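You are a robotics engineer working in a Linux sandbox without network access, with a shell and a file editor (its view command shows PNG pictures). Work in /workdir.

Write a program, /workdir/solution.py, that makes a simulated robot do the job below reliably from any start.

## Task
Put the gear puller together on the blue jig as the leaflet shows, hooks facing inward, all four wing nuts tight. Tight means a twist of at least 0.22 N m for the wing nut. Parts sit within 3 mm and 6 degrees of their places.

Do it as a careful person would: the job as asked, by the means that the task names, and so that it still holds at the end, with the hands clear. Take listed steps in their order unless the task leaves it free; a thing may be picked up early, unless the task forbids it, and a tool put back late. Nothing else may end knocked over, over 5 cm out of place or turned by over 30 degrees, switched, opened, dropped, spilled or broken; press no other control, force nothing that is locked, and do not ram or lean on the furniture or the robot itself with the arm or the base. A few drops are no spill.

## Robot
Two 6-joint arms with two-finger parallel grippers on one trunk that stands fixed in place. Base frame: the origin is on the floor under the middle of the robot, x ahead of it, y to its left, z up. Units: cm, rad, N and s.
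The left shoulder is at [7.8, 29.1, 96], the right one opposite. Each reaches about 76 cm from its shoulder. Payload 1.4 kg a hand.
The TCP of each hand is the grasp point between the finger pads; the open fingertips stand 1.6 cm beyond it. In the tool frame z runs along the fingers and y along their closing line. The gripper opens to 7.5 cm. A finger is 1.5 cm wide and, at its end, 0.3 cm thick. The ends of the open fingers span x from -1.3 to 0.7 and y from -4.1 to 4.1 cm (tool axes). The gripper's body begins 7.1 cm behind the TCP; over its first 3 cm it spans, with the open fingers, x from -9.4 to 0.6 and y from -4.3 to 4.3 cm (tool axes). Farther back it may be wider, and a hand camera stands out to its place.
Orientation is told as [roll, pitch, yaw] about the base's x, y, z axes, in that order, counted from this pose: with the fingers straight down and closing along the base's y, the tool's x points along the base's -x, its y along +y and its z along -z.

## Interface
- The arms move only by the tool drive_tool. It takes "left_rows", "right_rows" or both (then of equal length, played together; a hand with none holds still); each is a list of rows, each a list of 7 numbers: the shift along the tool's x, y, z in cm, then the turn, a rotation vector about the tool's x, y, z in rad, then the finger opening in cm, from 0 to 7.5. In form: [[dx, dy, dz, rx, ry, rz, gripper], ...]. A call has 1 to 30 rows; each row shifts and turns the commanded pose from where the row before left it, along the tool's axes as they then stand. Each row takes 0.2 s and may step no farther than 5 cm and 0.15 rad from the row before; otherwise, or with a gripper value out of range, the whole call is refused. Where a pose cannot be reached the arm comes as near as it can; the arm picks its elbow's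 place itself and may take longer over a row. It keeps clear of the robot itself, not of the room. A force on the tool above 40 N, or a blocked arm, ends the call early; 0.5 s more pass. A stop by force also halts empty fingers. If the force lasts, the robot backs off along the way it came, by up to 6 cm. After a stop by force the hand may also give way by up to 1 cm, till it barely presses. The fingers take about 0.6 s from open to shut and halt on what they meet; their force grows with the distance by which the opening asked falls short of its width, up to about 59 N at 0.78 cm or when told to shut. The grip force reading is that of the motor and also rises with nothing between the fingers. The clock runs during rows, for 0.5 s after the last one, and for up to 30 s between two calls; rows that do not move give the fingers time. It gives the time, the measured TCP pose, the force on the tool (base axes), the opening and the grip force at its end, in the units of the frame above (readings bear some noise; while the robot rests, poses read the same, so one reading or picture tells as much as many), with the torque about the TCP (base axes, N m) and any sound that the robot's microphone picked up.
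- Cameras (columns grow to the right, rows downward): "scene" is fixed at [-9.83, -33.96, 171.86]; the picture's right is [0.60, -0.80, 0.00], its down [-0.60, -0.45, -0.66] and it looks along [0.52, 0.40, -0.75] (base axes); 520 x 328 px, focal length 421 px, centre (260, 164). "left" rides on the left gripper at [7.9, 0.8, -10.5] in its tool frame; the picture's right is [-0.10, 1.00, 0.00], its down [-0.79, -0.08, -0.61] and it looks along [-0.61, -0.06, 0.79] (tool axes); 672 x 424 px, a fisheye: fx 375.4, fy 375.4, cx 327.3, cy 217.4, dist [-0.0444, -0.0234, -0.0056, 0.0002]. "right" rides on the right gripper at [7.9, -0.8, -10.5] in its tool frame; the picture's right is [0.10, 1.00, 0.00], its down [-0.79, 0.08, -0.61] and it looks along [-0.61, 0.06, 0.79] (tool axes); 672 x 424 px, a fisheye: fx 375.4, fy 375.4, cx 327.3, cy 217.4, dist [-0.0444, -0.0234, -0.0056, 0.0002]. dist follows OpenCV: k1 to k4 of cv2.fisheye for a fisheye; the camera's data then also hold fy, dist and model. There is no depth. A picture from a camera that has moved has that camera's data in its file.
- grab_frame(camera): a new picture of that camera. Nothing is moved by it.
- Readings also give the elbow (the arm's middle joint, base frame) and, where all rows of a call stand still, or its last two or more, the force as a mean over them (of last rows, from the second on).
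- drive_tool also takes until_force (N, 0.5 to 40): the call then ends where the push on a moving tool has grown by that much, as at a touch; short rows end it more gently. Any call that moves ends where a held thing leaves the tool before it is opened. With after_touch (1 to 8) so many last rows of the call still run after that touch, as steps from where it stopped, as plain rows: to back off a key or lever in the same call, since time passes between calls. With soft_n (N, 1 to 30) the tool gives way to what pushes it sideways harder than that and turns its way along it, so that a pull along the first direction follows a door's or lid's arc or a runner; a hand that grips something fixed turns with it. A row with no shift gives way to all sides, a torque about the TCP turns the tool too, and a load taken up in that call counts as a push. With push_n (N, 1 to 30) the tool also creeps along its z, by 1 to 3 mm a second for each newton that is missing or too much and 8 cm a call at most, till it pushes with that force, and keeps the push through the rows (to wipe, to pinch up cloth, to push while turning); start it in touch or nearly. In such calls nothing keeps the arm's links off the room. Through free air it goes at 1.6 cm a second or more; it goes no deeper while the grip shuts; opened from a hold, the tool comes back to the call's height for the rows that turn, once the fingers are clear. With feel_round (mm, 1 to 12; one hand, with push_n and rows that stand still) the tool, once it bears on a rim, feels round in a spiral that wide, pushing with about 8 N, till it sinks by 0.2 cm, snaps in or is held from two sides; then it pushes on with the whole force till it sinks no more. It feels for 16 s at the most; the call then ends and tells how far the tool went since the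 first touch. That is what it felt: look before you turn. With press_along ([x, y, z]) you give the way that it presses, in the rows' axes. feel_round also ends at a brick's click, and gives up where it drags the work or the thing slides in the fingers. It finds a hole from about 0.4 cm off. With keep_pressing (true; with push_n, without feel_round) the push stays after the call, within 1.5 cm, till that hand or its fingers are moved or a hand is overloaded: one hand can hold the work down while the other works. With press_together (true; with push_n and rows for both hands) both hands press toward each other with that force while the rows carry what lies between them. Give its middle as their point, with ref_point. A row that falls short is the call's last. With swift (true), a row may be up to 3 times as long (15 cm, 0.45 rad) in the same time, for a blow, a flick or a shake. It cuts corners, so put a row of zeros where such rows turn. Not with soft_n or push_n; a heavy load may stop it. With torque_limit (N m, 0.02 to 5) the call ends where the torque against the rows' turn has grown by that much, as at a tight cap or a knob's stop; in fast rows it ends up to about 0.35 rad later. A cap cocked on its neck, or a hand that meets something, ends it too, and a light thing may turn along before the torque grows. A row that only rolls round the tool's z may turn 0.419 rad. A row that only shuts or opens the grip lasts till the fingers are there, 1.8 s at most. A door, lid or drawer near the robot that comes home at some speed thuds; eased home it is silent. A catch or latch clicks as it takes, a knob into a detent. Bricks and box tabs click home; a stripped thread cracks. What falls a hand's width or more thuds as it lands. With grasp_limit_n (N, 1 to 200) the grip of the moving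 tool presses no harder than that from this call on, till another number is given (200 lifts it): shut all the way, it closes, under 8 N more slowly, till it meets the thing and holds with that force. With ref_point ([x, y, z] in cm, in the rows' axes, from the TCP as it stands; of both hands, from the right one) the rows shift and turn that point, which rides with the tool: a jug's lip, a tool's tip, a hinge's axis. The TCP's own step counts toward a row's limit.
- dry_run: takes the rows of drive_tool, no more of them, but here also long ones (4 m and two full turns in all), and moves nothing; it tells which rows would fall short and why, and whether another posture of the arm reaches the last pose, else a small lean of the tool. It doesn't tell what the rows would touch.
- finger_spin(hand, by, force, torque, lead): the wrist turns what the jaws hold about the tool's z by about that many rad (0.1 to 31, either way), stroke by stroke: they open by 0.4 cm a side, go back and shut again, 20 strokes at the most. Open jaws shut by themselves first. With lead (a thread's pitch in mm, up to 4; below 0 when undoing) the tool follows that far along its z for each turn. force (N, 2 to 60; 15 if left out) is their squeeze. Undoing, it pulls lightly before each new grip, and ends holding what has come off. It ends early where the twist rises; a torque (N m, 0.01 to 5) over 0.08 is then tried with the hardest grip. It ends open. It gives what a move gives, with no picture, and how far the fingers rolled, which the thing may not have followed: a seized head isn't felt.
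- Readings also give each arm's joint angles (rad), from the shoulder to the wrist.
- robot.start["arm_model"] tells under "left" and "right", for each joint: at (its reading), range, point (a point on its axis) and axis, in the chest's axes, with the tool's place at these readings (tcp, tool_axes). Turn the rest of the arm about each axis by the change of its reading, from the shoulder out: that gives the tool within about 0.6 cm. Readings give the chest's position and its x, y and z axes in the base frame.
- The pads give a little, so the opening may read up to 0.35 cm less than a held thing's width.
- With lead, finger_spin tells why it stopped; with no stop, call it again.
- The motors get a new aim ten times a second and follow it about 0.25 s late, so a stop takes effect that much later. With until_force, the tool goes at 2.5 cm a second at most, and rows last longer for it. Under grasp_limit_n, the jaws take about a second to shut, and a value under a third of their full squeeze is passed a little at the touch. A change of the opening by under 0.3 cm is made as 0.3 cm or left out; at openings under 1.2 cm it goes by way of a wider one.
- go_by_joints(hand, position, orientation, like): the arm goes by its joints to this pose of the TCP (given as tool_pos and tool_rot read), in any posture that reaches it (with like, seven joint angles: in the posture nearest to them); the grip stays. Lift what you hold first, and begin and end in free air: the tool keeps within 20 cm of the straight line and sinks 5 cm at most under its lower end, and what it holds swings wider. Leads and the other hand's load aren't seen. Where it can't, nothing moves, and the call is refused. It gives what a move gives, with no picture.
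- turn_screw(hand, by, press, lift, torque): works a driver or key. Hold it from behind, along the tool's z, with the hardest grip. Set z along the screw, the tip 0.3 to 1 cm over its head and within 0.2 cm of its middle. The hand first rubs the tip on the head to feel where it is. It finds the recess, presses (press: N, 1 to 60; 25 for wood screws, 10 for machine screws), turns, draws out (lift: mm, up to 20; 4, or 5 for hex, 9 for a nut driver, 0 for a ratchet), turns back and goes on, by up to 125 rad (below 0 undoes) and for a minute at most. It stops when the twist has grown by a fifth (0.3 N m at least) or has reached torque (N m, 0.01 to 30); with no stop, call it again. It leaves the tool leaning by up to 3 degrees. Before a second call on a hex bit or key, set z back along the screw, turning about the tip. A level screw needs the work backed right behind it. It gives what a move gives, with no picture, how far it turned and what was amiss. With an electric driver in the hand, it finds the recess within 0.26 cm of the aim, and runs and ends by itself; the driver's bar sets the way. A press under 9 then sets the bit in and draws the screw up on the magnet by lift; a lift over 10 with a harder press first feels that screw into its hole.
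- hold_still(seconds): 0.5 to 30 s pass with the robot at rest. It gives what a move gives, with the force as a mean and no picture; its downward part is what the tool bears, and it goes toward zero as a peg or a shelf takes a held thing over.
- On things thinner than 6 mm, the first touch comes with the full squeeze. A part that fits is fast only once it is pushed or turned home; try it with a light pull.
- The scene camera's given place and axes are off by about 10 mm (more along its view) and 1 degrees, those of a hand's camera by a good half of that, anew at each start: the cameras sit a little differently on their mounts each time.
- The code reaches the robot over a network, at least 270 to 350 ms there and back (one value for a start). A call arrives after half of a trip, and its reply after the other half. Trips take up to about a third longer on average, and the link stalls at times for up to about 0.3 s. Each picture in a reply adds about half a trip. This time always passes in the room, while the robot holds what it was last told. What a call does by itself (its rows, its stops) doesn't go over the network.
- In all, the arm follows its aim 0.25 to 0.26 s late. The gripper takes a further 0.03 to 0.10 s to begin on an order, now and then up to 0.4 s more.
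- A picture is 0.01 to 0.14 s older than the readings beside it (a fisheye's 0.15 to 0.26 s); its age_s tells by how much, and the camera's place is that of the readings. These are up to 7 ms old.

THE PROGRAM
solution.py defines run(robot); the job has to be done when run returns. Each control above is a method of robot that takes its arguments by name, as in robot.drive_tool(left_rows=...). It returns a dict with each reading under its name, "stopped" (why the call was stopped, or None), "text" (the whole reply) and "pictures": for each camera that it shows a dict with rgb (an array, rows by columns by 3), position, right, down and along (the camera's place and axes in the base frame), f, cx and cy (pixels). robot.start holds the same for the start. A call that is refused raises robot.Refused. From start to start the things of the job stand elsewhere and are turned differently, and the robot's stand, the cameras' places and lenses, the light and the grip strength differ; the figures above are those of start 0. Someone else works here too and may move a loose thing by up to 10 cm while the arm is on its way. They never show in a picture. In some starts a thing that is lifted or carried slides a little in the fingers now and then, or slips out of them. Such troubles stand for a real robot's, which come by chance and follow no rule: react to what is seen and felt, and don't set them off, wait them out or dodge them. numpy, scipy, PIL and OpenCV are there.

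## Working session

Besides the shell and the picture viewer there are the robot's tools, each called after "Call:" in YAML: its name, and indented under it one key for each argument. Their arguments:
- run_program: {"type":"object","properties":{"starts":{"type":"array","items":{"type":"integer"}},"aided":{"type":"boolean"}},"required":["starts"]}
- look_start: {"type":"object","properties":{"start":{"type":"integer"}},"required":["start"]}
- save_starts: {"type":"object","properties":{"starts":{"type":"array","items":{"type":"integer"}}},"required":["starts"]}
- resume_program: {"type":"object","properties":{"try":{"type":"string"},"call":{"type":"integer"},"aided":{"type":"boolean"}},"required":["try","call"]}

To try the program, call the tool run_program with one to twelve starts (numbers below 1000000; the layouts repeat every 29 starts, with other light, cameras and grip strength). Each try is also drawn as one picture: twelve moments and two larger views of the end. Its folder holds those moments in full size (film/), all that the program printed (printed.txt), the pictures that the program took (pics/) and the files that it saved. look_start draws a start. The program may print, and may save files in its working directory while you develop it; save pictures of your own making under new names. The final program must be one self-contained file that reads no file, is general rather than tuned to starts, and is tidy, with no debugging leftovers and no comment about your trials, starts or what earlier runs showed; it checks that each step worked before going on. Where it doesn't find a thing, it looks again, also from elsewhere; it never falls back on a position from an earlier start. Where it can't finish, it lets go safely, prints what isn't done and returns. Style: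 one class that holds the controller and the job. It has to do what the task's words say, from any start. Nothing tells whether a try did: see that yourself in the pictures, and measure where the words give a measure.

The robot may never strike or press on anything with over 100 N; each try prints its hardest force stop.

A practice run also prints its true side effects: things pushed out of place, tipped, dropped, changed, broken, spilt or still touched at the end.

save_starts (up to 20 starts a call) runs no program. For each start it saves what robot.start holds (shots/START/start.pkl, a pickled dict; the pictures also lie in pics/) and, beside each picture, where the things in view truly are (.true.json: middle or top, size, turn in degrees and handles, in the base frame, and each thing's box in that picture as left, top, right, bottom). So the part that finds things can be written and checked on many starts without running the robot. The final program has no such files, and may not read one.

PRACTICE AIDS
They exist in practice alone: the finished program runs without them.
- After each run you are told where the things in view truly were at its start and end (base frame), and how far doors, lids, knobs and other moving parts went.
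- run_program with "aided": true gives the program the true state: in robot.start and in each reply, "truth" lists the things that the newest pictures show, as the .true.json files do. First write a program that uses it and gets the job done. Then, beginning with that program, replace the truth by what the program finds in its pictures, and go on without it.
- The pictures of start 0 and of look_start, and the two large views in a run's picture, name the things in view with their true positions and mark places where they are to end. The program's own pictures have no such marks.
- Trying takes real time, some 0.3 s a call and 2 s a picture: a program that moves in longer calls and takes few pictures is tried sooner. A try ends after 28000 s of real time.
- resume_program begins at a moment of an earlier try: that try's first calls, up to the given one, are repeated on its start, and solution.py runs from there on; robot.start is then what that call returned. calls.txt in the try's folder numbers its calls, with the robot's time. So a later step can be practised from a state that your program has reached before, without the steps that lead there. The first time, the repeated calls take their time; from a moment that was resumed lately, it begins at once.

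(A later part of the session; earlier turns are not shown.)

```bash
cd /workdir; cat src/a_geom.py src/b_shapes.py
```

```text
"""Assembles the gear puller on its jig.  Lengths are in cm, angles in rad."""
from itertools import product
from types import SimpleNamespace

import cv2
import numpy as np
from scipy import ndimage
from scipy.spatial import cKDTree
from scipy.spatial.transform import Rotation

X, Y, Z = np.eye(3)


class Item(SimpleNamespace):
    """A plain record."""
    __eq__, __ne__, __hash__ = object.__eq__, object.__ne__, object.__hash__


# ---------------------------------------------------------------- frames

def turn(vector):
    """Rotation matrix of a rotation vector."""
    return cv2.Rodrigues(np.asarray(vector, float))[0]


def rotvec(matrix):
    return Rotation.from_matrix(matrix).as_rotvec()


def frame(place=(0, 0, 0), axes=np.eye(3)):
    pose = np.eye(4)
    pose[:3, :3], pose[:3, 3] = axes, place
    return pose


def level(x, y, z, yaw=0.0):
    return frame((x, y, z), turn(Z * yaw))


def inverse(pose):
    return frame(-pose[:3, :3].T @ pose[:3, 3], pose[:3, :3].T)


def carry(pose, points):
    return np.asarray(points, float) @ pose[:3, :3].T + pose[:3, 3]


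def nudge(step):
    return frame(step[:3], turn(step[3:]))


def gap(start, end):
    """Shift and turn that lead from one pose to another, in the first one's axes."""
    relative = inverse(start) @ end
    return np.r_[relative[:3, 3], rotvec(relative[:3, :3])]


def heading(pose):
    return np.arctan2(pose[1, 0], pose[0, 0])


def wrap(angle, period=2 * np.pi):
    return (angle + period / 2) % period - period / 2


def unit(vectors):
    return vectors / (np.linalg.norm(vectors, axis=-1, keepdims=True) + 1e-12)


# ---------------------------------------------------------------- solids

def ring(radius, x=0.0, y=0.0, corners=28, start=0.0):
    angles = start + np.arange(corners) * 2 * np.pi / corners
    return np.c_[x + radius * np.cos(angles), y + radius * np.sin(angles)]


def hexagon(across_flats, x=0.0, y=0.0):
    """A hexagon with two of its flats facing along x."""
    return ring(across_flats / np.sqrt(3), x, y, 6, np.pi / 6)


def rounded(length, width, radius=0.0, x=0.0, y=0.0):
    """A rectangle with round corners."""
    points = []
    for k, (sx, sy) in enumerate([(1, 1), (-1, 1), (-1, -1), (1, -1)]):
        for a in (k + np.linspace(0, 1, 7 if radius else 1)) * np.pi / 2:
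            point = (x + sx * (length / 2 - radius) + radius * np.cos(a),
                     y + sy * (width / 2 - radius) + radius * np.sin(a))
            if not points or np.hypot(*np.subtract(point, points[-1])) > 1e-6:
                points.append(point)
    return np.array(points[:-1] if np.allclose(points[0], points[-1]) else points)


def prism(outline, low, high, holes=(), pose=np.eye(4), step=0.2, foot=True, top=True, taper=1.0):
    """An extruded outline: points along its edges, each with the two faces that meet there."""
    edges = []
    for loop, outward, scale in [(outline, 1, taper)] + [(hole, -1, 1.0) for hole in holes]:
        under = np.c_[loop, np.full(len(loop), low)]
        over = np.c_[np.multiply(loop, scale), np.full(len(loop), high)]
        along, rising = np.roll(under, -1, 0) - under, over - under
        walls = unit(np.cross(along, rising)) * np.sign(np.cross(under, along)[:, 2].sum()) * outward
        for corner, side, up, wall, before in zip(under, along, rising, walls, np.roll(walls, 1, 0)):
            edges.append((corner + up, side * scale, wall, Z, top))
            edges.append((corner, side, wall, -Z, foot))
            edges.append((corner, up, wall, before, wall @ before < 0.75))
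    rows = []
    for start, side, one, other, sharp in edges:
        length = np.linalg.norm(side)
        count = max(1, round(length / step))
        for t in (np.arange(count) + 0.5) / count:
            rows.append(np.r_[carry(pose, start + t * side), pose[:3, :3] @ side / length,
                              pose[:3, :3] @ one, pose[:3, :3] @ other, sharp, length / count])
    outline = np.multiply(outline, min(taper, 1))
    corner, far = outline.min(0), outline.max(0)
    inside = np.zeros(np.ceil((far - corner)[::-1] * 25).astype(int) + 1, np.uint8)
    cv2.fillPoly(inside, [np.round((np.asarray(loop) - corner) * 25).astype(np.int32) for loop in [outline, *holes]], 1)
    inside = cv2.erode(inside, np.ones((3, 3), np.uint8), borderValue=0)
    cells = (np.argwhere(inside[::7, ::7])[:, ::-1] * 7 / 25 + corner)[:400 if inside.size < 60000 else 0]
    faces = carry(pose, np.c_[np.tile(cells, (2, 1)), np.repeat([low, high], len(cells))])
    return Item(edges=np.array(rows), faces=faces, into=inverse(pose), inside=inside.astype(bool),
                low=np.r_[corner, low + 0.03], high=np.r_[far, high - 0.03])


def thin(points, spacing):
    return points[np.unique(np.floor(points / spacing + 0.37), axis=0, return_index=True)[1]]


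def solid(*prisms):
    edges = np.vstack([part.edges for part in prisms])
    return Item(prisms=prisms, points=edges[:, :3], along=edges[:, 3:6], one=edges[:, 6:9], other=edges[:, 9:12],
                sharp=edges[:, 12] > 0, length=edges[:, 13], radius=np.linalg.norm(edges[:, :3], axis=1).max(),
                cloud=thin(np.vstack([edges[:, :3], *[part.faces for part in prisms]]), 0.15))


def hidden(points, eye, things):
    """Which points lie behind or inside one of the things, given as (solid, pose)."""
    covered = np.zeros(len(points), bool)
    for shape, pose in things:
        for part in shape.prisms:
            into = part.into @ inverse(pose)
            start = carry(into, points)
            way = carry(into, eye) - start
            way[np.abs(way) < 1e-9] = 1e-9
            a, b = (part.low - start) / way, (part.high - start) / way
            enter, leave = np.maximum(np.minimum(a, b).max(1), 0), np.minimum(np.maximum(a, b).min(1), 1)
            k = np.flatnonzero((enter < leave) & ~covered)
            if len(k):
                t = enter[k, None] + (leave - enter)[k, None] * np.linspace(0.02, 0.98, 8)
                cell = np.round((start[k, None, :2] + t[..., None] * way[k, None, :2] - part.low[:2]) * 25).astype(int)
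                covered[k] = part.inside[cell[..., 1], cell[..., 0]].any(1)
    return covered


# ---------------------------------------------------------------- pictures

def project(lens, points):
    """Pixels of points given in the camera's axes."""
    x, y, z = np.moveaxis(points, -1, 0)
    r = np.hypot(x, y) + 1e-9
    if lens.dist is None:
        scale = lens.f / np.maximum(z, 1e-3)
    else:
        angle = np.minimum(np.arctan2(r, z), 1.35)
        scale = lens.f * angle * np.polyval(np.r_[lens.dist[::-1], 1], angle ** 2) / r
    return np.stack([lens.cx + scale * x, lens.cy + scale * y], -1)


def rays(lens, pixels):
    """Unit directions, in the camera's axes, of pixels."""
    flat = (np.asarray(pixels, float) - (lens.cx, lens.cy)) / lens.f
    if lens.dist is None:
        return unit(np.concatenate([flat, np.ones_like(flat[..., :1])], -1))
    r = np.linalg.norm(flat, axis=-1, keepdims=True) + 1e-9
    angles = np.linspace(0, 1.35, 400)
    angle = np.interp(r, angles * np.polyval(np.r_[lens.dist[::-1], 1], angles ** 2), angles)
    return np.concatenate([flat / r * np.sin(angle), np.cos(angle)], -1)


def pixels_of(view, points):
    return project(view.lens, carry(inverse(view.pose), points))


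def ground(view, pixels, height):
    """Where the rays of pixels meet a level plane."""
    way = rays(view.lens, pixels) @ view.pose[:3, :3].T
    return view.pose[:3, 3] + way * ((height - view.pose[2, 3]) / np.minimum(way[..., 2:], -1e-3))


def sample(image, pixels, mode=cv2.INTER_LINEAR):
    """Values of an image at any array of pixels; zero outside it."""
    flat = pixels.reshape(-1, 2).astype(np.float32)
    padded = np.zeros((-(-max(len(flat), 1) // 1024) * 1024, 2), np.float32)
    padded[:len(flat)] = flat
    values = cv2.remap(image, padded.reshape(-1, 1024, 2), None, mode)
    return values.reshape(-1, *image.shape[2:])[:len(flat)].reshape(pixels.shape[:-1] + image.shape[2:])


def make_view(picture, pose):
    """A picture with its lens, its pose and the layers that edges are sought in."""
    lens = Item(f=picture['f'], cx=picture['cx'], cy=picture['cy'],
                dist=np.array(picture['dist']) if 'dist' in picture else None)
    rgb = cv2.GaussianBlur(picture['rgb'].astype(np.float32), (0, 0), 0.7)
    red, green, blue = np.moveaxis(rgb, -1, 0)
    grey = rgb.mean(2)
    layers = np.dstack([grey, cv2.GaussianBlur(red - blue, (0, 0), 0.6), cv2.GaussianBlur(green - (red + blue) / 2, (0, 0), 0.6)])
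    usable = np.zeros(grey.shape, np.uint8)
    usable[4:-4, 4:-4] = 1
    if lens.dist is not None:
        rows, columns = np.indices(grey.shape)
        usable[np.hypot(columns - lens.cx, rows - lens.cy) > 0.93 * lens.f] = 0
    return Item(lens=lens, pose=pose, rgb=rgb, layers=layers, usable=usable)


def outline(view, things, others=()):
    """The visible edge points of things: places, directions and lengths in the base frame."""
    eye = view.pose[:3, 3]
    points, along, length, owner = [], [], [], []
    for number, (shape, pose) in enumerate(things):
        sight = carry(inverse(pose), eye) - shape.points
        one, other = np.sum(sight * shape.one, 1) > 0, np.sum(sight * shape.other, 1) > 0
        k = np.flatnonzero((one != other) | (one & shape.sharp))
        points.append(carry(pose, shape.points[k]))
        along.append(shape.along[k] @ pose[:3, :3].T)
        length.append(shape.length[k])
        owner.append(np.c_[np.full(len(k), number), k])
    points, along, length, owner = map(np.concatenate, (points, along, length, owner))
    k = np.flatnonzero(sample(view.usable, pixels_of(view, points), cv2.INTER_NEAREST))
    k = k[~hidden(points[k], eye, [*things, *others])]
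    return Item(points=points[k], along=along[k], length=length[k], owner=owner[k])


def across(view, points, along):
    """Pixels of edge points, the normals there, and how many pixels a cm of edge covers."""
    at = pixels_of(view, points)
    tangent = (pixels_of(view, points + 0.01 * along) - at) * 100
    scale = np.linalg.norm(tangent, axis=-1)
    return at, np.stack([tangent[..., 1], -tangent[..., 0]], -1) / (scale[..., None] + 1e-9), scale


def contrast(view, at, normals, offsets):
    """Edge strength, from 0 to 1, at offsets along the normals."""
    places = at[..., None, :] + normals[..., None, :] * offsets[:, None]
    ahead, behind = (sample(view.layers, places + side * normals[..., None, :]) for side in (0.8, -0.8))
    change = np.linalg.norm(ahead - behind, axis=-1)
    return change / (change + 5 + 0.05 * (ahead[..., 0] + behind[..., 0])), change


def settle(view, things, pivot, spread, others=(), reaches=(6, 4, 3, 2.5, 2.5)):
    """Moves things together about a pivot frame till their edges lie on those of the picture.

    spread tells how far the start may be off along and about the pivot's axes.  Returns the
    motion (base frame), the share of the edges that the picture confirms, and their length in pixels.
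    """
    motion, spread = np.eye(4), np.maximum(spread, 1e-6)
    back = inverse(pivot)
    for number, reach in enumerate(reaches):
        if number % 2 == 0:
            seen = outline(view, [(shape, motion @ pose) for shape, pose in things], others)
            rest, rest_along = carry(inverse(motion), seen.points), seen.along @ motion[:3, :3]
        if len(rest) < 8:
            return Item(motion=motion, match=0.0, amount=0.0)
        points = carry(motion, rest)
        at, normals, scale = across(view, points, rest_along @ motion[:3, :3].T)
        offsets = np.arange(-reach - 0.5, reach + 0.6, 0.5)
        strength, change = contrast(view, at, normals, offsets)
        peaks = (change[:, 1:-1] >= change[:, :-2]) & (change[:, 1:-1] > change[:, 2:])
        merit = peaks * strength[:, 1:-1] * np.exp(-0.5 * (offsets[1:-1] / reach) ** 2)
        k, best = np.arange(len(at)), merit.argmax(1) + 1
        before, top, after = change[k, best - 1], change[k, best], change[k, best + 1]
        found = offsets[best] + 0.25 * np.clip((before - after) / np.minimum(before - 2 * top + after, -1e-6), -1, 1)
        span = seen.length * scale
        trust = (merit.max(1) > 0) * strength[k, best] ** 2
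        moved = motion @ pivot
        local = carry(inverse(moved), points)
        slope = np.stack([np.sum((pixels_of(view, carry(moved @ nudge(step), local)) - at) * normals, 1) * 1e3
                          for step in np.eye(6) * 1e-3], 1) * spread
        prior, step = gap(pivot, moved) / spread, np.zeros(6)
        for width in (reach, 0.5 * reach, 0.3 * reach):
            weight = trust * np.minimum(span, 6) / 4 / (1 + ((found - slope @ step) / width) ** 2) ** 2
            step = np.linalg.solve((slope.T * weight) @ slope + np.eye(6), (slope.T * weight) @ found - prior)
        motion = moved @ nudge(step * spread) @ back
    miss = found - slope @ step
    confirmed = (merit.max(1) > 0) * np.clip(strength[k, best] * 2.5 - 0.4, 0, 1) * np.exp(-0.5 * (miss / 1.0) ** 2)
    doubt = np.linalg.inv((slope.T * weight) @ slope + np.eye(6)) * np.outer(spread, spread)
    return Item(motion=motion, match=float(confirmed @ span / span.sum()), amount=float(span.sum()), doubt=doubt,
                seen=seen, miss=miss, weight=weight, at=at, normals=normals, found=found, confirmed=confirmed, span=span)


def slide(view, things, reach, others=(), count=1):
    """The shifts of the things across the line of sight, up to reach pixels, that suit the picture best."""
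    seen = outline(view, things, others)
    if len(seen.points) < 8:
        return []
    keep = np.unique(np.linspace(0, len(seen.points) - 1, 220).astype(int))
    points = seen.points[keep]
    at, normals, scale = across(view, points, seen.along[keep])
    span = np.minimum(seen.length[keep] * scale, 6)
    middle = points.mean(0)
    sight = middle - view.pose[:3, 3]
    sideways = unit(np.cross(sight, view.pose[:3, 1]))
    ways = np.array([sideways, unit(np.cross(sight, sideways))]) * np.linalg.norm(sight) / view.lens.f
    flow = np.stack([pixels_of(view, points + way) - at for way in ways])
    steps = np.arange(-reach, reach + 0.1, 1.5)
    grid = np.stack(np.meshgrid(steps, steps, indexing='ij'), -1)
    strength = contrast(view, at + np.einsum('abk,knc->abnc', grid, flow), normals, np.zeros(1))[0][..., 0]
    score = strength @ span / span.sum()
    tops = np.argwhere(score == ndimage.maximum_filter(score, 5))
    tops = tops[np.argsort(-score[tuple(tops.T)])[:count]]
    return [(score[a, b], frame(grid[a, b] @ ways)) for a, b in tops]


# ---------------------------------------------------------------- the things of the job

TABLE, BOARD, PLATE = 74.0, 74.9, 75.0
PITCH = 0.15
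POCKETS = [(4.0, 6.0), (7.8, 0.12), (-4.0, 6.0), (-7.8, 0.12)]
ALONG_Y = frame(axes=turn(-X * np.pi / 2))
UPRIGHT = frame(axes=turn(X * np.pi / 2))
FLIP = frame(axes=turn(Y * np.pi))


def bulk(part):
    """A prism that only hides things."""
    part.edges = part.edges[:0]
    return part


def jig_shape():
    """The jig, from the middle of its plate's top: y runs from the hooks' end to the yoke's."""
    parts = [prism(rounded(21.17, 28.95, 0.8), -0.9, 0, step=0.6)]
    for x, y in POCKETS:
        parts += [prism(ring(1.405, x, y), 0, 1.17, [hexagon(1.74, x, y)], step=0.25), bulk(prism(ring(1.2, x, y), 0, 0.55))]
    for side in (1, -1):
        parts.append(prism(rounded(3.98, 1.6, 0, 8 * side, -10), 0, 1.76, step=0.3))
        for k in (1, -1):
            parts.append(prism(ring(0.29, 8 * side + 1.4 * k, -10, 10), 1.76, 2.53))
            parts.append(prism(ring(0.41, 9.39 * side, 13.3 * k, 12), 0, 0.1, foot=False))
    return solid(*parts, *[prism(rounded(1.99, 1.19, 0, 0, y), 0, 1.65, step=0.3) for y in (10, -4)])


def board_shape(strips, height):
    return solid(prism(rounded(31, 24), -0.9, 0, step=0.6),
                 *[prism(rounded(length, width, 0, x, y), 0, height, step=0.3) for length, width, x, y in strips])


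def bolt_shape():
    return solid(prism(hexagon(1.69), 0, 0.6, step=0.15), prism(ring(0.5, corners=20), 0.6, 2.62, step=0.15),
                 prism(ring(0.5, corners=20), 2.62, 3.97, foot=False, step=0.15))


def nut_shape():
    wing = np.array([(0.95, 0.05), (2.12, 1.3), (2.15, 1.88), (1.9, 2.16), (1.52, 2.09), (0.77, 1.04)])
    return solid(prism(ring(0.94), 0, 1.0, [ring(0.53, corners=20)], step=0.15),
                 *[prism(wing * (side, 1), -0.175, 0.175, pose=UPRIGHT, step=0.15) for side in (1, -1)])


def jaw_shape():
    """A jaw from the middle of its hole: the shank runs along -y and the hook points along -x."""
    edge = [(-2.5, -12.9), (-2.56, -12.55), (-1.05, -12.45), (-0.71, -11.9), (-0.7, -3.15), (-1.3, 0.05), (-0.32, 3.47),
            (-0.08, 3.8), (0.22, 3.9), (0.63, 3.83), (0.97, 3.48), (1.29, 0.05), (1.06, -3.1), (1.05, -12.4), (0.63, -13.29),
            (-0.25, -13.59)]
    return solid(prism(np.array(edge), -0.58, 0.58, [ring(0.545)], step=0.25))


def yoke_shape():
    """The yoke from between its holes: the spindle's tip points along -y."""
    angles = np.linspace(-1.42, 1.42, 12)
    ear = np.vstack([(1.5, -1.58), np.c_[4 + 1.195 * np.cos(angles), 1.195 * np.sin(angles)], (1.5, 1.58)])
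    return solid(*[prism(ear * (side, 1), -0.55, 0.55, [ring(0.535, 4 * side)]) for side in (1, -1)],
                 prism(ring(1.695), -1.82, 1.82, pose=ALONG_Y, taper=0.875),
                 prism(ring(0.655, corners=16), -11.95, 5.25, pose=ALONG_Y, step=0.3),
                 prism(ring(0.0655, corners=16), -12.85, -11.95, pose=ALONG_Y, taper=10),
                 prism(hexagon(1.61), 5.25, 6.95, pose=ALONG_Y))


def spins(count):
    return [level(0, 0, 0, 2 * np.pi * k / count) for k in range(count)]


def pinches(centres, yaws, width):
    """Places to grip: a frame whose y is the closing line, and the width there."""
    return [Item(pose=level(*centre, np.radians(yaw)), width=width, cost=cost) for *centre, cost in centres for yaw in yaws]


# Of each kind of part: its shape, the turns that leave it alike, its mass in kg, its centre of mass, where it is
# gripped, and how far it is lowered from the first touch to its seat.
KINDS = {
    'bolt': Item(shape=bolt_shape(), alike=spins(6), mass=0.033, middle=(0, 0, 1.6), depths=(0.6, 1.0),
                 pinches=pinches([(0, 0, 2.5, 0), (0, 0, 3.2, 0.5)], range(0, 360, 15), 1.0)),
    'link': Item(shape=solid(prism(rounded(9.4, 2.4, 1.2), 0, 0.5, [ring(0.53, 3.5), ring(0.53, -3.5)])),
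                 alike=spins(2), mass=0.08, middle=(0, 0, 0.25), depths=(1.1, 1.35),
                 pinches=pinches([(0, 0, 0.25, 0), (0.7, 0, 0.25, 0.6), (-0.7, 0, 0.25, 0.6)], (0, 180), 2.4)),
    'washer': Item(shape=solid(prism(ring(1.1), 0, 0.22, [ring(0.56)], step=0.15)),
                   alike=spins(24), mass=0.005, middle=(0, 0, 0.1), depths=(1.0,),
                   pinches=pinches([(0, 0, 0.11, 0)], range(0, 360, 15), 2.2)),
    'nut': Item(shape=nut_shape(), alike=spins(2), mass=0.03, middle=(0, 0, 0.75), depths=(1.1, 1.3),
                pinches=pinches([(0, 0, 0.65, 0)], (0, 180), 1.88) + pinches([(0, 0, 0.65, 0.5)], (20, 160, 200, 340), 1.88)
                + pinches([(0, 0, 0.65, 1.5)], (40, 140, 220, 320), 1.88) + pinches([(0, 0, 1.6, 2.5)], (90, 270), 4.28)),
    'jaw': Item(shape=jaw_shape(), alike=spins(1), mass=0.28, middle=(0, -4.8, 0), depths=(1.1, 1.3),
                pinches=pinches([(0.17, y, 0, 0.4 * abs(y + 4.6)) for y in (-4.6, -3.7, -5.6, -6.6, -7.6)], (90, 270), 1.75)),
    'yoke': Item(shape=yoke_shape(), alike=[np.eye(4), FLIP], mass=0.5, middle=(0, -1.2, 0), depths=(0.6, 1.0, 1.3),
                 pinches=pinches([(0, -3.5, 0, 0), (0, -4.5, 0, 1.5), (0, 3.3, 0, 3)], (90, 270), 1.31)),
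}


def seats():
    """The leaflet's steps in order: what goes where on the jig, and how far above that it first touches."""
    steps = [('bolt', level(x, y, 0.56), 0.61) for x, y in POCKETS]
    middles = [(np.add(inner, outer) / 2, np.arctan2(*np.subtract(outer, inner)[::-1])) for inner, outer in (POCKETS[:2], POCKETS[2:])]
    steps += [('link', level(*middle, 1.19, yaw), 3.35) for middle, yaw in middles]
    steps += [('yoke', level(0, POCKETS[0][1], 2.3), 2.8)]
    steps += [('jaw', level(*POCKETS[1], 2.31), 2.8), ('jaw', level(*POCKETS[3], 2.31) @ FLIP, 2.8)]
    steps += [('link', level(*middle, 2.9, yaw), 1.65) for middle, yaw in middles]
    steps += [('washer', level(x, y, 3.4), 1.15) for x, y in POCKETS]
    steps += [('nut', level(x, y, 3.62), 0.92) for x, y in POCKETS]
    return [Item(kind=kind, pose=pose, drop=drop, part=None) for kind, pose, drop in steps]


# ---------------------------------------------------------------- the hand

TIP, FRONT = 1.55, 0.58
FINGER = np.array([(-6.4, -10.5, 2.55), (-4.5, -9.7, 2.15), (-3.0, -5.0, 1.65), (-1.0, -2.45, 0.98), (TIP, -0.48, 0.33)])  # z, back, thickness
LENS = np.array([7.9, 0, -10.5])


def hand_gap(points, width, opening):
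    """How far points, in the tool's axes, lie from the hand while its fingers move between two openings."""
    x, y, z = points[:, 0], np.abs(points[:, 1]), points[:, 2]
    back, thick = np.interp(z, FINGER[:, 0], FINGER[:, 1]), np.interp(z, FINGER[:, 0], FINGER[:, 2])
    slant = np.where((z < -3) & (z > -4.5), 0.3, 0.7)
    fingers = np.max([x - FRONT, (back - x) * slant, width / 2 - y, (y - opening / 2 - thick) * 0.95, z - TIP, -7 - z], 0)
    body = np.max([x - 1.0, -10.6 - x, y - max(5.2, opening / 2 + 2.6), z + 6.3, -11 - z], 0)
    return np.min([fingers, body, np.linalg.norm(points - LENS, axis=1) - 2.3], 0)


def finger_corners(opening, side):
    """The four corners of each cross-section of a finger."""
    return np.array([[(x, side * (opening / 2 + y), z) for x in (FRONT, back) for y in (0, thick)] for z, back, thick in FINGER])


def hand_balls(opening):
    """Points on the hand and wrist, each with the radius of what surrounds it."""
    fingers = np.vstack([finger_corners(opening, side).reshape(-1, 3) for side in (1, -1)])
    body = list(product((1.0, -4.8, -10.6), (-5.2, 0, 5.2), (-6.3, -10.5)))
    return np.vstack([np.c_[fingers, np.zeros(len(fingers))], np.c_[body, np.zeros(len(body))],
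                      (*LENS, 2.3), (4, 0, -12, 1.5), *[(-4.4, 0, z, 4.5) for z in (-13, -17, -21)]])


FINGER_SHAPE = solid(
    prism(np.vstack([FINGER[:, [2, 0]] + (0.04, 0.03), (-0.04, TIP + 0.03), (-0.04, -6.4)]), -0.5, FRONT + 0.04,
          pose=frame(axes=np.array([Y, Z, X]).T)),
    prism(np.vstack([FINGER[:, [1, 0]], (FRONT, TIP), (FRONT, -6.4)]), -0.35, 0.06, pose=UPRIGHT))
```

```bash
cd /workdir; cat src/c_arm.py src/d_ctl.py
```

```text
# ---------------------------------------------------------------- the arms

DOWN = np.diag([-1.0, 1.0, -1.0])
JOINTS = [0, 1, 3, 4, 5, 6]
HOME = np.array([0, 0, 1, 1, 1, 0]) * np.pi / 2
STRAIGHT = 0.24                                         # the elbow's reading with the arm stretched
FRICTION = np.array([8, 30, 20, 21, 22, 17]) * 1e-3     # by how much a link trails its aim
PLAY = np.array([2.7, 1.6, 0.6, 1.4, 2.7, 1.2]) * 1e-3  # by how much a link trails its motor
SCATTER = np.array([2.5, 5, 7, 4, 3.5, 3]) * 1e-3       # how uncertain a joint's small step is
STIFFNESS = np.array([80, 80, 80, 10, 10, 10.0])        # N m per rad
DOUBT = np.r_[[0.04] * 6, [0.5] * 3, [0.01] * 3, [0.2] * 3, [0.01] * 3]   # joint zeros, camera mount, arm's foot


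def picture_pose(picture):
    u, _, v = np.linalg.svd(np.array([picture['right'], picture['down'], picture['along']]).T)
    return frame(picture['position'], u @ v)


def tool_frame(place, angles):
    return frame(place, Rotation.from_euler('xyz', angles).as_matrix() @ DOWN)


def adjoint(pose):
    """Carries a small shift and turn from a frame's own axes into those that it is given in."""
    axes = pose[:3, :3]
    return np.block([[axes, np.cross(pose[:3, 3], axes.T).T], [np.zeros((3, 3)), axes]])


def make_arm(name, start):
    """An arm's links as they stand with the upper arm up and the fingers down."""
    model = start['arm_model'][name]
    chest = np.round(start['chest position'], 1)
    pose, points, axes = np.eye(4), [], []
    for joint, home in zip(JOINTS, HOME):
        point, axis = np.array(model['point'][joint]) + chest, unit(np.array(model['axis'][joint]))
        points.append(carry(pose, point))
        axes.append(pose[:3, :3] @ axis)
        pose = pose @ frame(point) @ frame(axes=turn(axis * (home - model['at'][joint]))) @ frame(-point)
    points, tcp = np.array(points), carry(pose, np.array(model['tcp']) + chest)
    wrist = np.array([points[3, 0], points[0, 1], points[4, 2]])
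    steps = np.diff([points[0], points[1], points[2], points[3], wrist, tcp], axis=0) * (1, 0, 1)
    tool = tool_frame(start[name + '_tool_pos'], start[name + '_tool_rot'])
    return Item(name=name, foot=points[0], steps=steps, signs=np.round(np.sum(axes * np.array([Z, Y, Y, Y, X, Z]), 1)),
                limits=np.array(model['range'])[JOINTS], mount=inverse(tool) @ picture_pose(start['pictures'][name]),
                error=np.zeros(18), aim=None, grip=7.5, sag=np.array([0, -4, -5, 0, 0, 0]) * 1e-3, friction=FRICTION.copy(), held=None)


def forward(arm, joints, true=True):
    """The tool's pose at joint readings, truly or as the robot reckons it; with the joints' places and axes."""
    pose = frame(arm.foot) @ nudge(arm.error[12:] * true)
    angles = (joints + arm.error[:6] * true - HOME) * arm.signs
    points, axes = [], []
    for axis, angle, sign, step in zip((Z, Y, Y, Y, X, Z), angles, arm.signs, [*arm.steps[:4], np.zeros(3), arm.steps[4]]):
        points.append(pose[:3, 3])
        axes.append(pose[:3, :3] @ axis * sign)
        spin = turn(axis * angle)
        pose = pose @ frame(spin @ step, spin)
    return pose @ frame(axes=DOWN), np.array(points), np.array(axes)


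def tool_at(arm, joints):
    return forward(arm, joints)[0]


def jacobian(arm, joints, point=None):
    """How a point on the tool moves and the tool turns with each joint, in the base's axes."""
    pose, points, axes = forward(arm, joints)
    return np.vstack([np.cross(axes, (pose[:3, 3] if point is None else point) - points).T, axes.T])


def solve(arm, pose, margin=0.07):
    """The joint readings that put the tool truly at a pose, or None where it is out of reach."""
    local = inverse(frame(arm.foot) @ nudge(arm.error[12:])) @ pose @ frame(axes=DOWN)
    wrist = carry(local, -arm.steps[4])
    yaw = np.arctan2(wrist[1], wrist[0])
    hand = turn(-Z * yaw) @ local[:3, :3]
    pitch, lean, roll = np.arctan2(hand[0, 2], hand[2, 2]), -np.arcsin(np.clip(hand[1, 2], -1, 1)), np.arctan2(hand[1, 0], hand[1, 1])
    reach = np.array([np.hypot(*wrist[:2]), 0, wrist[2]]) - turn(Y * pitch) @ arm.steps[3] - arm.steps[0]
    upper, lower, far = np.linalg.norm([arm.steps[1], arm.steps[2], reach], axis=1)
    bend = (far ** 2 - upper ** 2 - lower ** 2) / (2 * upper * lower)
    if abs(bend) >= 1:
        return None
    bend = np.arccos(bend)
    slopes = [np.arctan2(v[0], v[2]) for v in (arm.steps[1], arm.steps[2], reach)]
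    shoulder = slopes[2] - np.arctan2(lower * np.sin(bend), upper + lower * np.cos(bend)) - slopes[0]
    elbow = bend - slopes[1] + slopes[0]
    joints = np.array([yaw, shoulder, elbow, pitch - shoulder - elbow, lean, roll]) * arm.signs + HOME - arm.error[:6]
    inside = np.all(joints > arm.limits[:, 0] + margin) and np.all(joints < arm.limits[:, 1] - margin)
    return joints if inside and bend > 0.14 + margin else None


def hand_pose(place, yaw, tilt=0.0, lean=0.0):
    """A tool pose: tilt swings the fingers forward about their closing line, lean swings them to the left."""
    return frame(place, turn(Z * yaw) @ turn(X * lean) @ turn(-Y * tilt) @ DOWN)


class Failed(Exception):
    """A step of the job can't be done."""


class Assembler:
    """The controller and the job."""

    def __init__(self, robot):
        self.robot, self.now = robot, robot.start
        self.arms = [make_arm(name, robot.start) for name in ('left', 'right')]
        self.jig = Item(kind='jig', shape=jig_shape(), pose=None)
        self.seats = seats()
        self.fixtures, self.parts, self.sightings = [self.jig], [], []
        self.boxes = [(level(50, 0, TABLE - 10), np.array([200, 200, 10])), (level(0, 0, 82), np.array([18, 47, 7]))]

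    # ------------------------------------------------------------ moving

    def joints(self, arm):
        """The joint readings, made finer with the reading of the tool's place."""
        coarse = np.array(self.now[arm.name + '_joint angles'])[JOINTS]
        slope = jacobian(arm, coarse)[:3]
        off = self.now[arm.name + '_tool_pos'] - forward(arm, coarse, False)[0][:3, 3]
        return coarse + slope.T @ np.linalg.solve(slope @ slope.T + 1200 * np.eye(3), off)

    def stance(self, arm):
        """The joint readings less the play in the gears."""
        joints = self.joints(arm)
        return joints - PLAY * np.clip((arm.aim - joints) / (0.8 * FRICTION - 1.6 * PLAY), -1, 1)

    def tool(self, arm):
        return tool_at(arm, self.stance(arm))

    def opening(self, arm):
        return self.now[arm.name + '_opening']

    def anchor(self, arm):
        """Makes the commanded pose known by commanding the present one."""
        joints = np.array(self.now[arm.name + '_joint angles'])[JOINTS]
        pose = forward(arm, joints, False)[0]
        angles = Rotation.from_matrix(pose[:3, :3] @ DOWN).as_euler('xyz')
        try:
            self.now = self.robot.go_by_joints(hand=arm.name, position=pose[:3, 3].tolist(), orientation=angles.tolist(),
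                                               like=np.insert(joints, 2, 0).tolist())
        except self.robot.Refused:
            pass
        arm.aim = joints

    def rows(self, arm, aims, grips, pace):
        """Rows that lead through joint aims, split where a step is too long, and the aim after each."""
        rows, passed = [], []
        aim, pose = arm.aim, forward(arm, arm.aim, False)[0]
        for goal, grip in zip(aims, grips):
            count = 1
            while True:
                stops = [aim + (goal - aim) * k / count for k in range(1, count + 1)]
                poses = [pose] + [forward(arm, stop, False)[0] for stop in stops]
                steps = np.array([gap(a, b) for a, b in zip(poses, poses[1:])])
                size = max(np.linalg.norm(steps[:, :3], axis=1).max() / pace, np.linalg.norm(steps[:, 3:], axis=1).max() / 0.147)
                if size <= 1:
                    break
                count = max(count + 1, int(count * size))
            rows += [[*step.tolist(), float(grip)] for step in steps]
            passed += stops
            aim, pose = goal, poses[-1]
        return rows, passed

    def drive(self, arm, aims, grips=None, pace=4.9, **options):
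        """Plays joint aims, a row or more for each.  Returns False where the robot stopped short."""
        aims = np.clip(aims, arm.limits[:, 0] + 0.01, arm.limits[:, 1] - 0.01)
        rows, passed = self.rows(arm, aims, np.broadcast_to(arm.grip if grips is None else grips, len(aims)), pace)
        for first in range(0, len(rows), 30):
            self.now = self.robot.drive_tool(**{arm.name + '_rows': rows[first:first + 30]}, **options)
            arm.aim, arm.grip = passed[first:first + 30][-1], rows[first:first + 30][-1][6]
            if self.now['stopped'] or any('out of reach' in key for key in self.now):
                self.anchor(arm)
                return False
        return True

    def slack(self, arm, joints):
        """The aim that leaves the joints where they are, in the middle of their friction."""
        if arm.held is None:
            return joints + arm.sag
        middle = carry(tool_at(arm, joints) @ arm.held.grip, KINDS[arm.held.kind].middle)
        return joints + arm.sag + jacobian(arm, joints, middle)[2] * 0.0981 * KINDS[arm.held.kind].mass / STIFFNESS

    def friction(self, arm, joints):
        """By how much each joint trails its aim: the shoulder the more, the farther the arm reaches."""
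        tool, points, _ = forward(arm, joints)
        return arm.friction + np.eye(6)[1] * 5e-4 * (np.hypot(*((points[3] + tool[:3, 3]) / 2 - points[1])[:2]) - 40)

    def go(self, arm, stops, rest=1, learn=True, **options):
        """Pulls the joints through stances against their friction, and learns how far they trail."""
        stops, start = np.array(stops), self.stance(arm)
        ways = np.clip(np.diff(stops, axis=0, prepend=[start]) / 0.0015, -1, 1)
        aims = [self.slack(arm, stop) + self.friction(arm, stop) * way for stop, way in zip(stops, ways)]
        done = self.drive(arm, aims + aims[-1:] * rest, **options)
        stance = self.stance(arm)
        if done and learn and np.abs(stops[-1] - stance).max() < 0.025:
            moved = (np.abs(ways[-1]) > 0.99) & ((stance - start) * ways[-1] > 0.004)
            miss = np.clip(stops[-1] - stance, -0.012, 0.012) * moved
            arm.sag += (0, 0.2, 0.2, 0.15, 0.1, 0.05) * miss
            arm.friction += 0.08 * miss * ways[-1]
        return done

    def line(self, arm, goal, pace=1.5, **options):
        """Moves the tool straight to a pose."""
        start = self.tool(arm)
        way = gap(start, goal)
        count = int(max(np.linalg.norm(way[:3]) / pace, np.linalg.norm(way[3:]) / 0.1)) + 1
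        stops = [solve(arm, start @ nudge(way * (k + 1) / count), 0.02) for k in range(count)]
        if stops[-1] is None:
            raise Failed('a pose is out of reach')
        return self.go(arm, [stop for stop in stops if stop is not None], **options)

    def reach(self, arm, goal, point=(0, 0, 1), within=(0.1, 0.1, 0.15, 0.03, 0.03, 0.03), tries=5):
        """Closes in on a tool pose with the fewest, finest joints.  point is what has to be exact."""
        for attempt in range(tries + 1):
            stance = self.stance(arm)
            tool = tool_at(arm, stance)
            miss = np.r_[carry(goal, point) - carry(tool, point), rotvec(goal[:3, :3] @ tool[:3, :3].T)] / within
            if np.abs(miss).max() < 1 or attempt == tries:
                return np.abs(miss).max()
            slope = jacobian(arm, stance, carry(tool, point)) / np.array(within)[:, None]
            noise = np.sum((slope * SCATTER) ** 2, 0)
            options = []
            for used in np.array(list(product((0, 1), repeat=6)))[1:]:
                step = np.linalg.solve((slope * used).T @ (slope * used) + 30 * np.eye(6), (slope * used).T @ miss)
                options.append((np.sum((slope @ step - miss) ** 2) + noise @ used, step))
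            self.go(arm, [stance + min(options, key=lambda option: option[0])[1]])

    def set_grip(self, arm, opening, force=200):
        self.drive(arm, [self.slack(arm, self.stance(arm))] * 3, [arm.grip, opening, opening], grasp_limit_n=force)

    # ------------------------------------------------------------ keeping clear

    def surroundings(self, without=()):
        """The points of all things that stand about."""
        held = [arm.held for arm in self.arms]
        return np.vstack([carry(thing.pose, thing.shape.cloud) for thing in self.fixtures + self.parts
                          if thing not in without and thing not in held])

    def box_gap(self, balls):
        gaps = []
        for pose, half in self.boxes:
            over = np.abs(carry(inverse(pose), balls[:, :3])) - half
            gaps.append((np.linalg.norm(np.maximum(over, 0), axis=1) + np.minimum(over.max(1), 0) - balls[:, 3]).min())
        return np.array(gaps)

    def clearance(self, tool, cloud, width, opening):
        """How far the hand is from the big surfaces, and from the points of the small things."""
        balls = hand_balls(opening)
        balls[:, :3] = carry(tool, balls[:, :3])
        near = cloud[(cloud[:, 2] > np.min(balls[:, 2] - balls[:, 3]) - 3) & (np.abs(cloud[:, :2] - tool[:2, 3]).max(1) < 17)]
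        return self.box_gap(balls).min(), hand_gap(carry(inverse(tool), near), width, opening).min(initial=3)

    def headroom(self, arm, joints, cloud, tree, opening):
        """How far the hand and its load are from everything else."""
        tool = tool_at(arm, joints)
        room = min(self.clearance(tool, cloud, min(opening, arm.grip), max(opening, self.opening(arm))))
        if arm.held is not None:
            load = carry(tool @ arm.held.grip, thin(arm.held.shape.cloud, 1.0))
            room = min(room, tree.query(load, distance_upper_bound=3)[0].min(), self.box_gap(np.c_[load, 0 * load[:, 0]]).min())
        return room

    def travel(self, arm, goal, opening=None, rest=1):
        """Goes to joints by the simplest way that keeps clear of everything."""
        opening = arm.grip if opening is None else opening
        start, cloud = self.stance(arm), self.surroundings()
        tree, up = cKDTree(cloud), np.array([0, -0.12, 0, 0, 0, 0])
        ends = [min(self.headroom(arm, joints, cloud, tree, opening) - 0.1, 2.5) for joints in (start, goal)]
        tucked = [np.array([joints[0], 0.25, 1.6, 1.15, 1.57, joints[5]]) for joints in (start, goal)]
        best = None
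        for via in ([], [start + up], [goal + up], [start + up, goal + up], [start + up, tucked[0], goal + up],
                    [start + up, tucked[1], goal + up], [start + up, *tucked, goal + up], [*tucked]):
            stops, path = [start, *via, goal], []
            for a, b in zip(stops, stops[1:]):
                count = int(np.abs(b - a) @ (50, 50, 30, 20, 20, 12) / 3) + 1
                path += [a + (b - a) * (k + 1) / count for k in range(count)]
            run = np.cumsum(np.linalg.norm(np.diff([tool_at(arm, q)[:3, 3] for q in [start, *path]], axis=0), axis=1))
            wanted = np.minimum(np.minimum(ends[0] + 0.25 * run, ends[1] + 0.25 * (run[-1] - run)), 2.5)
            lack = max(need - self.headroom(arm, q, cloud, tree, opening) for q, need in zip(path, wanted))
            if best is None or lack < best[0] - 0.2:
                best = lack, stops[1:]
            if lack <= 0:
                break
        stops = []
        for before, stop in zip([start, *best[1]], best[1]):
            stops += [before + (stop - before) * 0.03, stop - (stop - before) * 0.08, stop]
        return self.go(arm, stops, rest, grips=opening)

    def park(self, arm):
        self.travel(arm, np.array([-0.9, 0.15, 1.6, 1.25, 1.57, 0]))

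    # ------------------------------------------------------------ seeing

    def camera(self, arm, joints):
        return tool_at(arm, joints) @ arm.mount @ nudge(arm.error[6:12])

    def look(self, arm):
        picture = self.robot.grab_frame(camera=arm.name)['pictures'][arm.name]
        return self.view_of(arm, picture, self.stance(arm), self.opening(arm))

    def view_of(self, arm, picture, joints, opening):
        """A hand camera's picture, with the hand and its load masked out."""
        view = make_view(picture, self.camera(arm, joints))
        view.arm, view.joints, view.opening, view.tool = arm, joints, opening, tool_at(arm, joints)
        view.fingers = [(FINGER_SHAPE, view.tool @ frame(Y * side * opening / 2, np.diag([1, side, 1]))) for side in (1, -1)]
        view.whole = view.usable.copy()
        blocks = [np.array(list(product((0.6, -4), (-5.6, 5.6), (-6.5, -9))))]
        for side in (1, -1):
            corners = finger_corners(opening, side)
            blocks += [corners[k:k + 2].reshape(-1, 3) for k in range(len(corners) - 1)]
        for block in blocks:
            block = np.vstack([block, (block[:, None] + block).reshape(-1, 3) / 2])
            hull = cv2.convexHull(np.round(pixels_of(view, carry(view.tool, block))).astype(np.int32))
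            cv2.fillPoly(view.usable, [hull], 0)
            cv2.polylines(view.usable, [hull], True, 0, 7)
        return view
```

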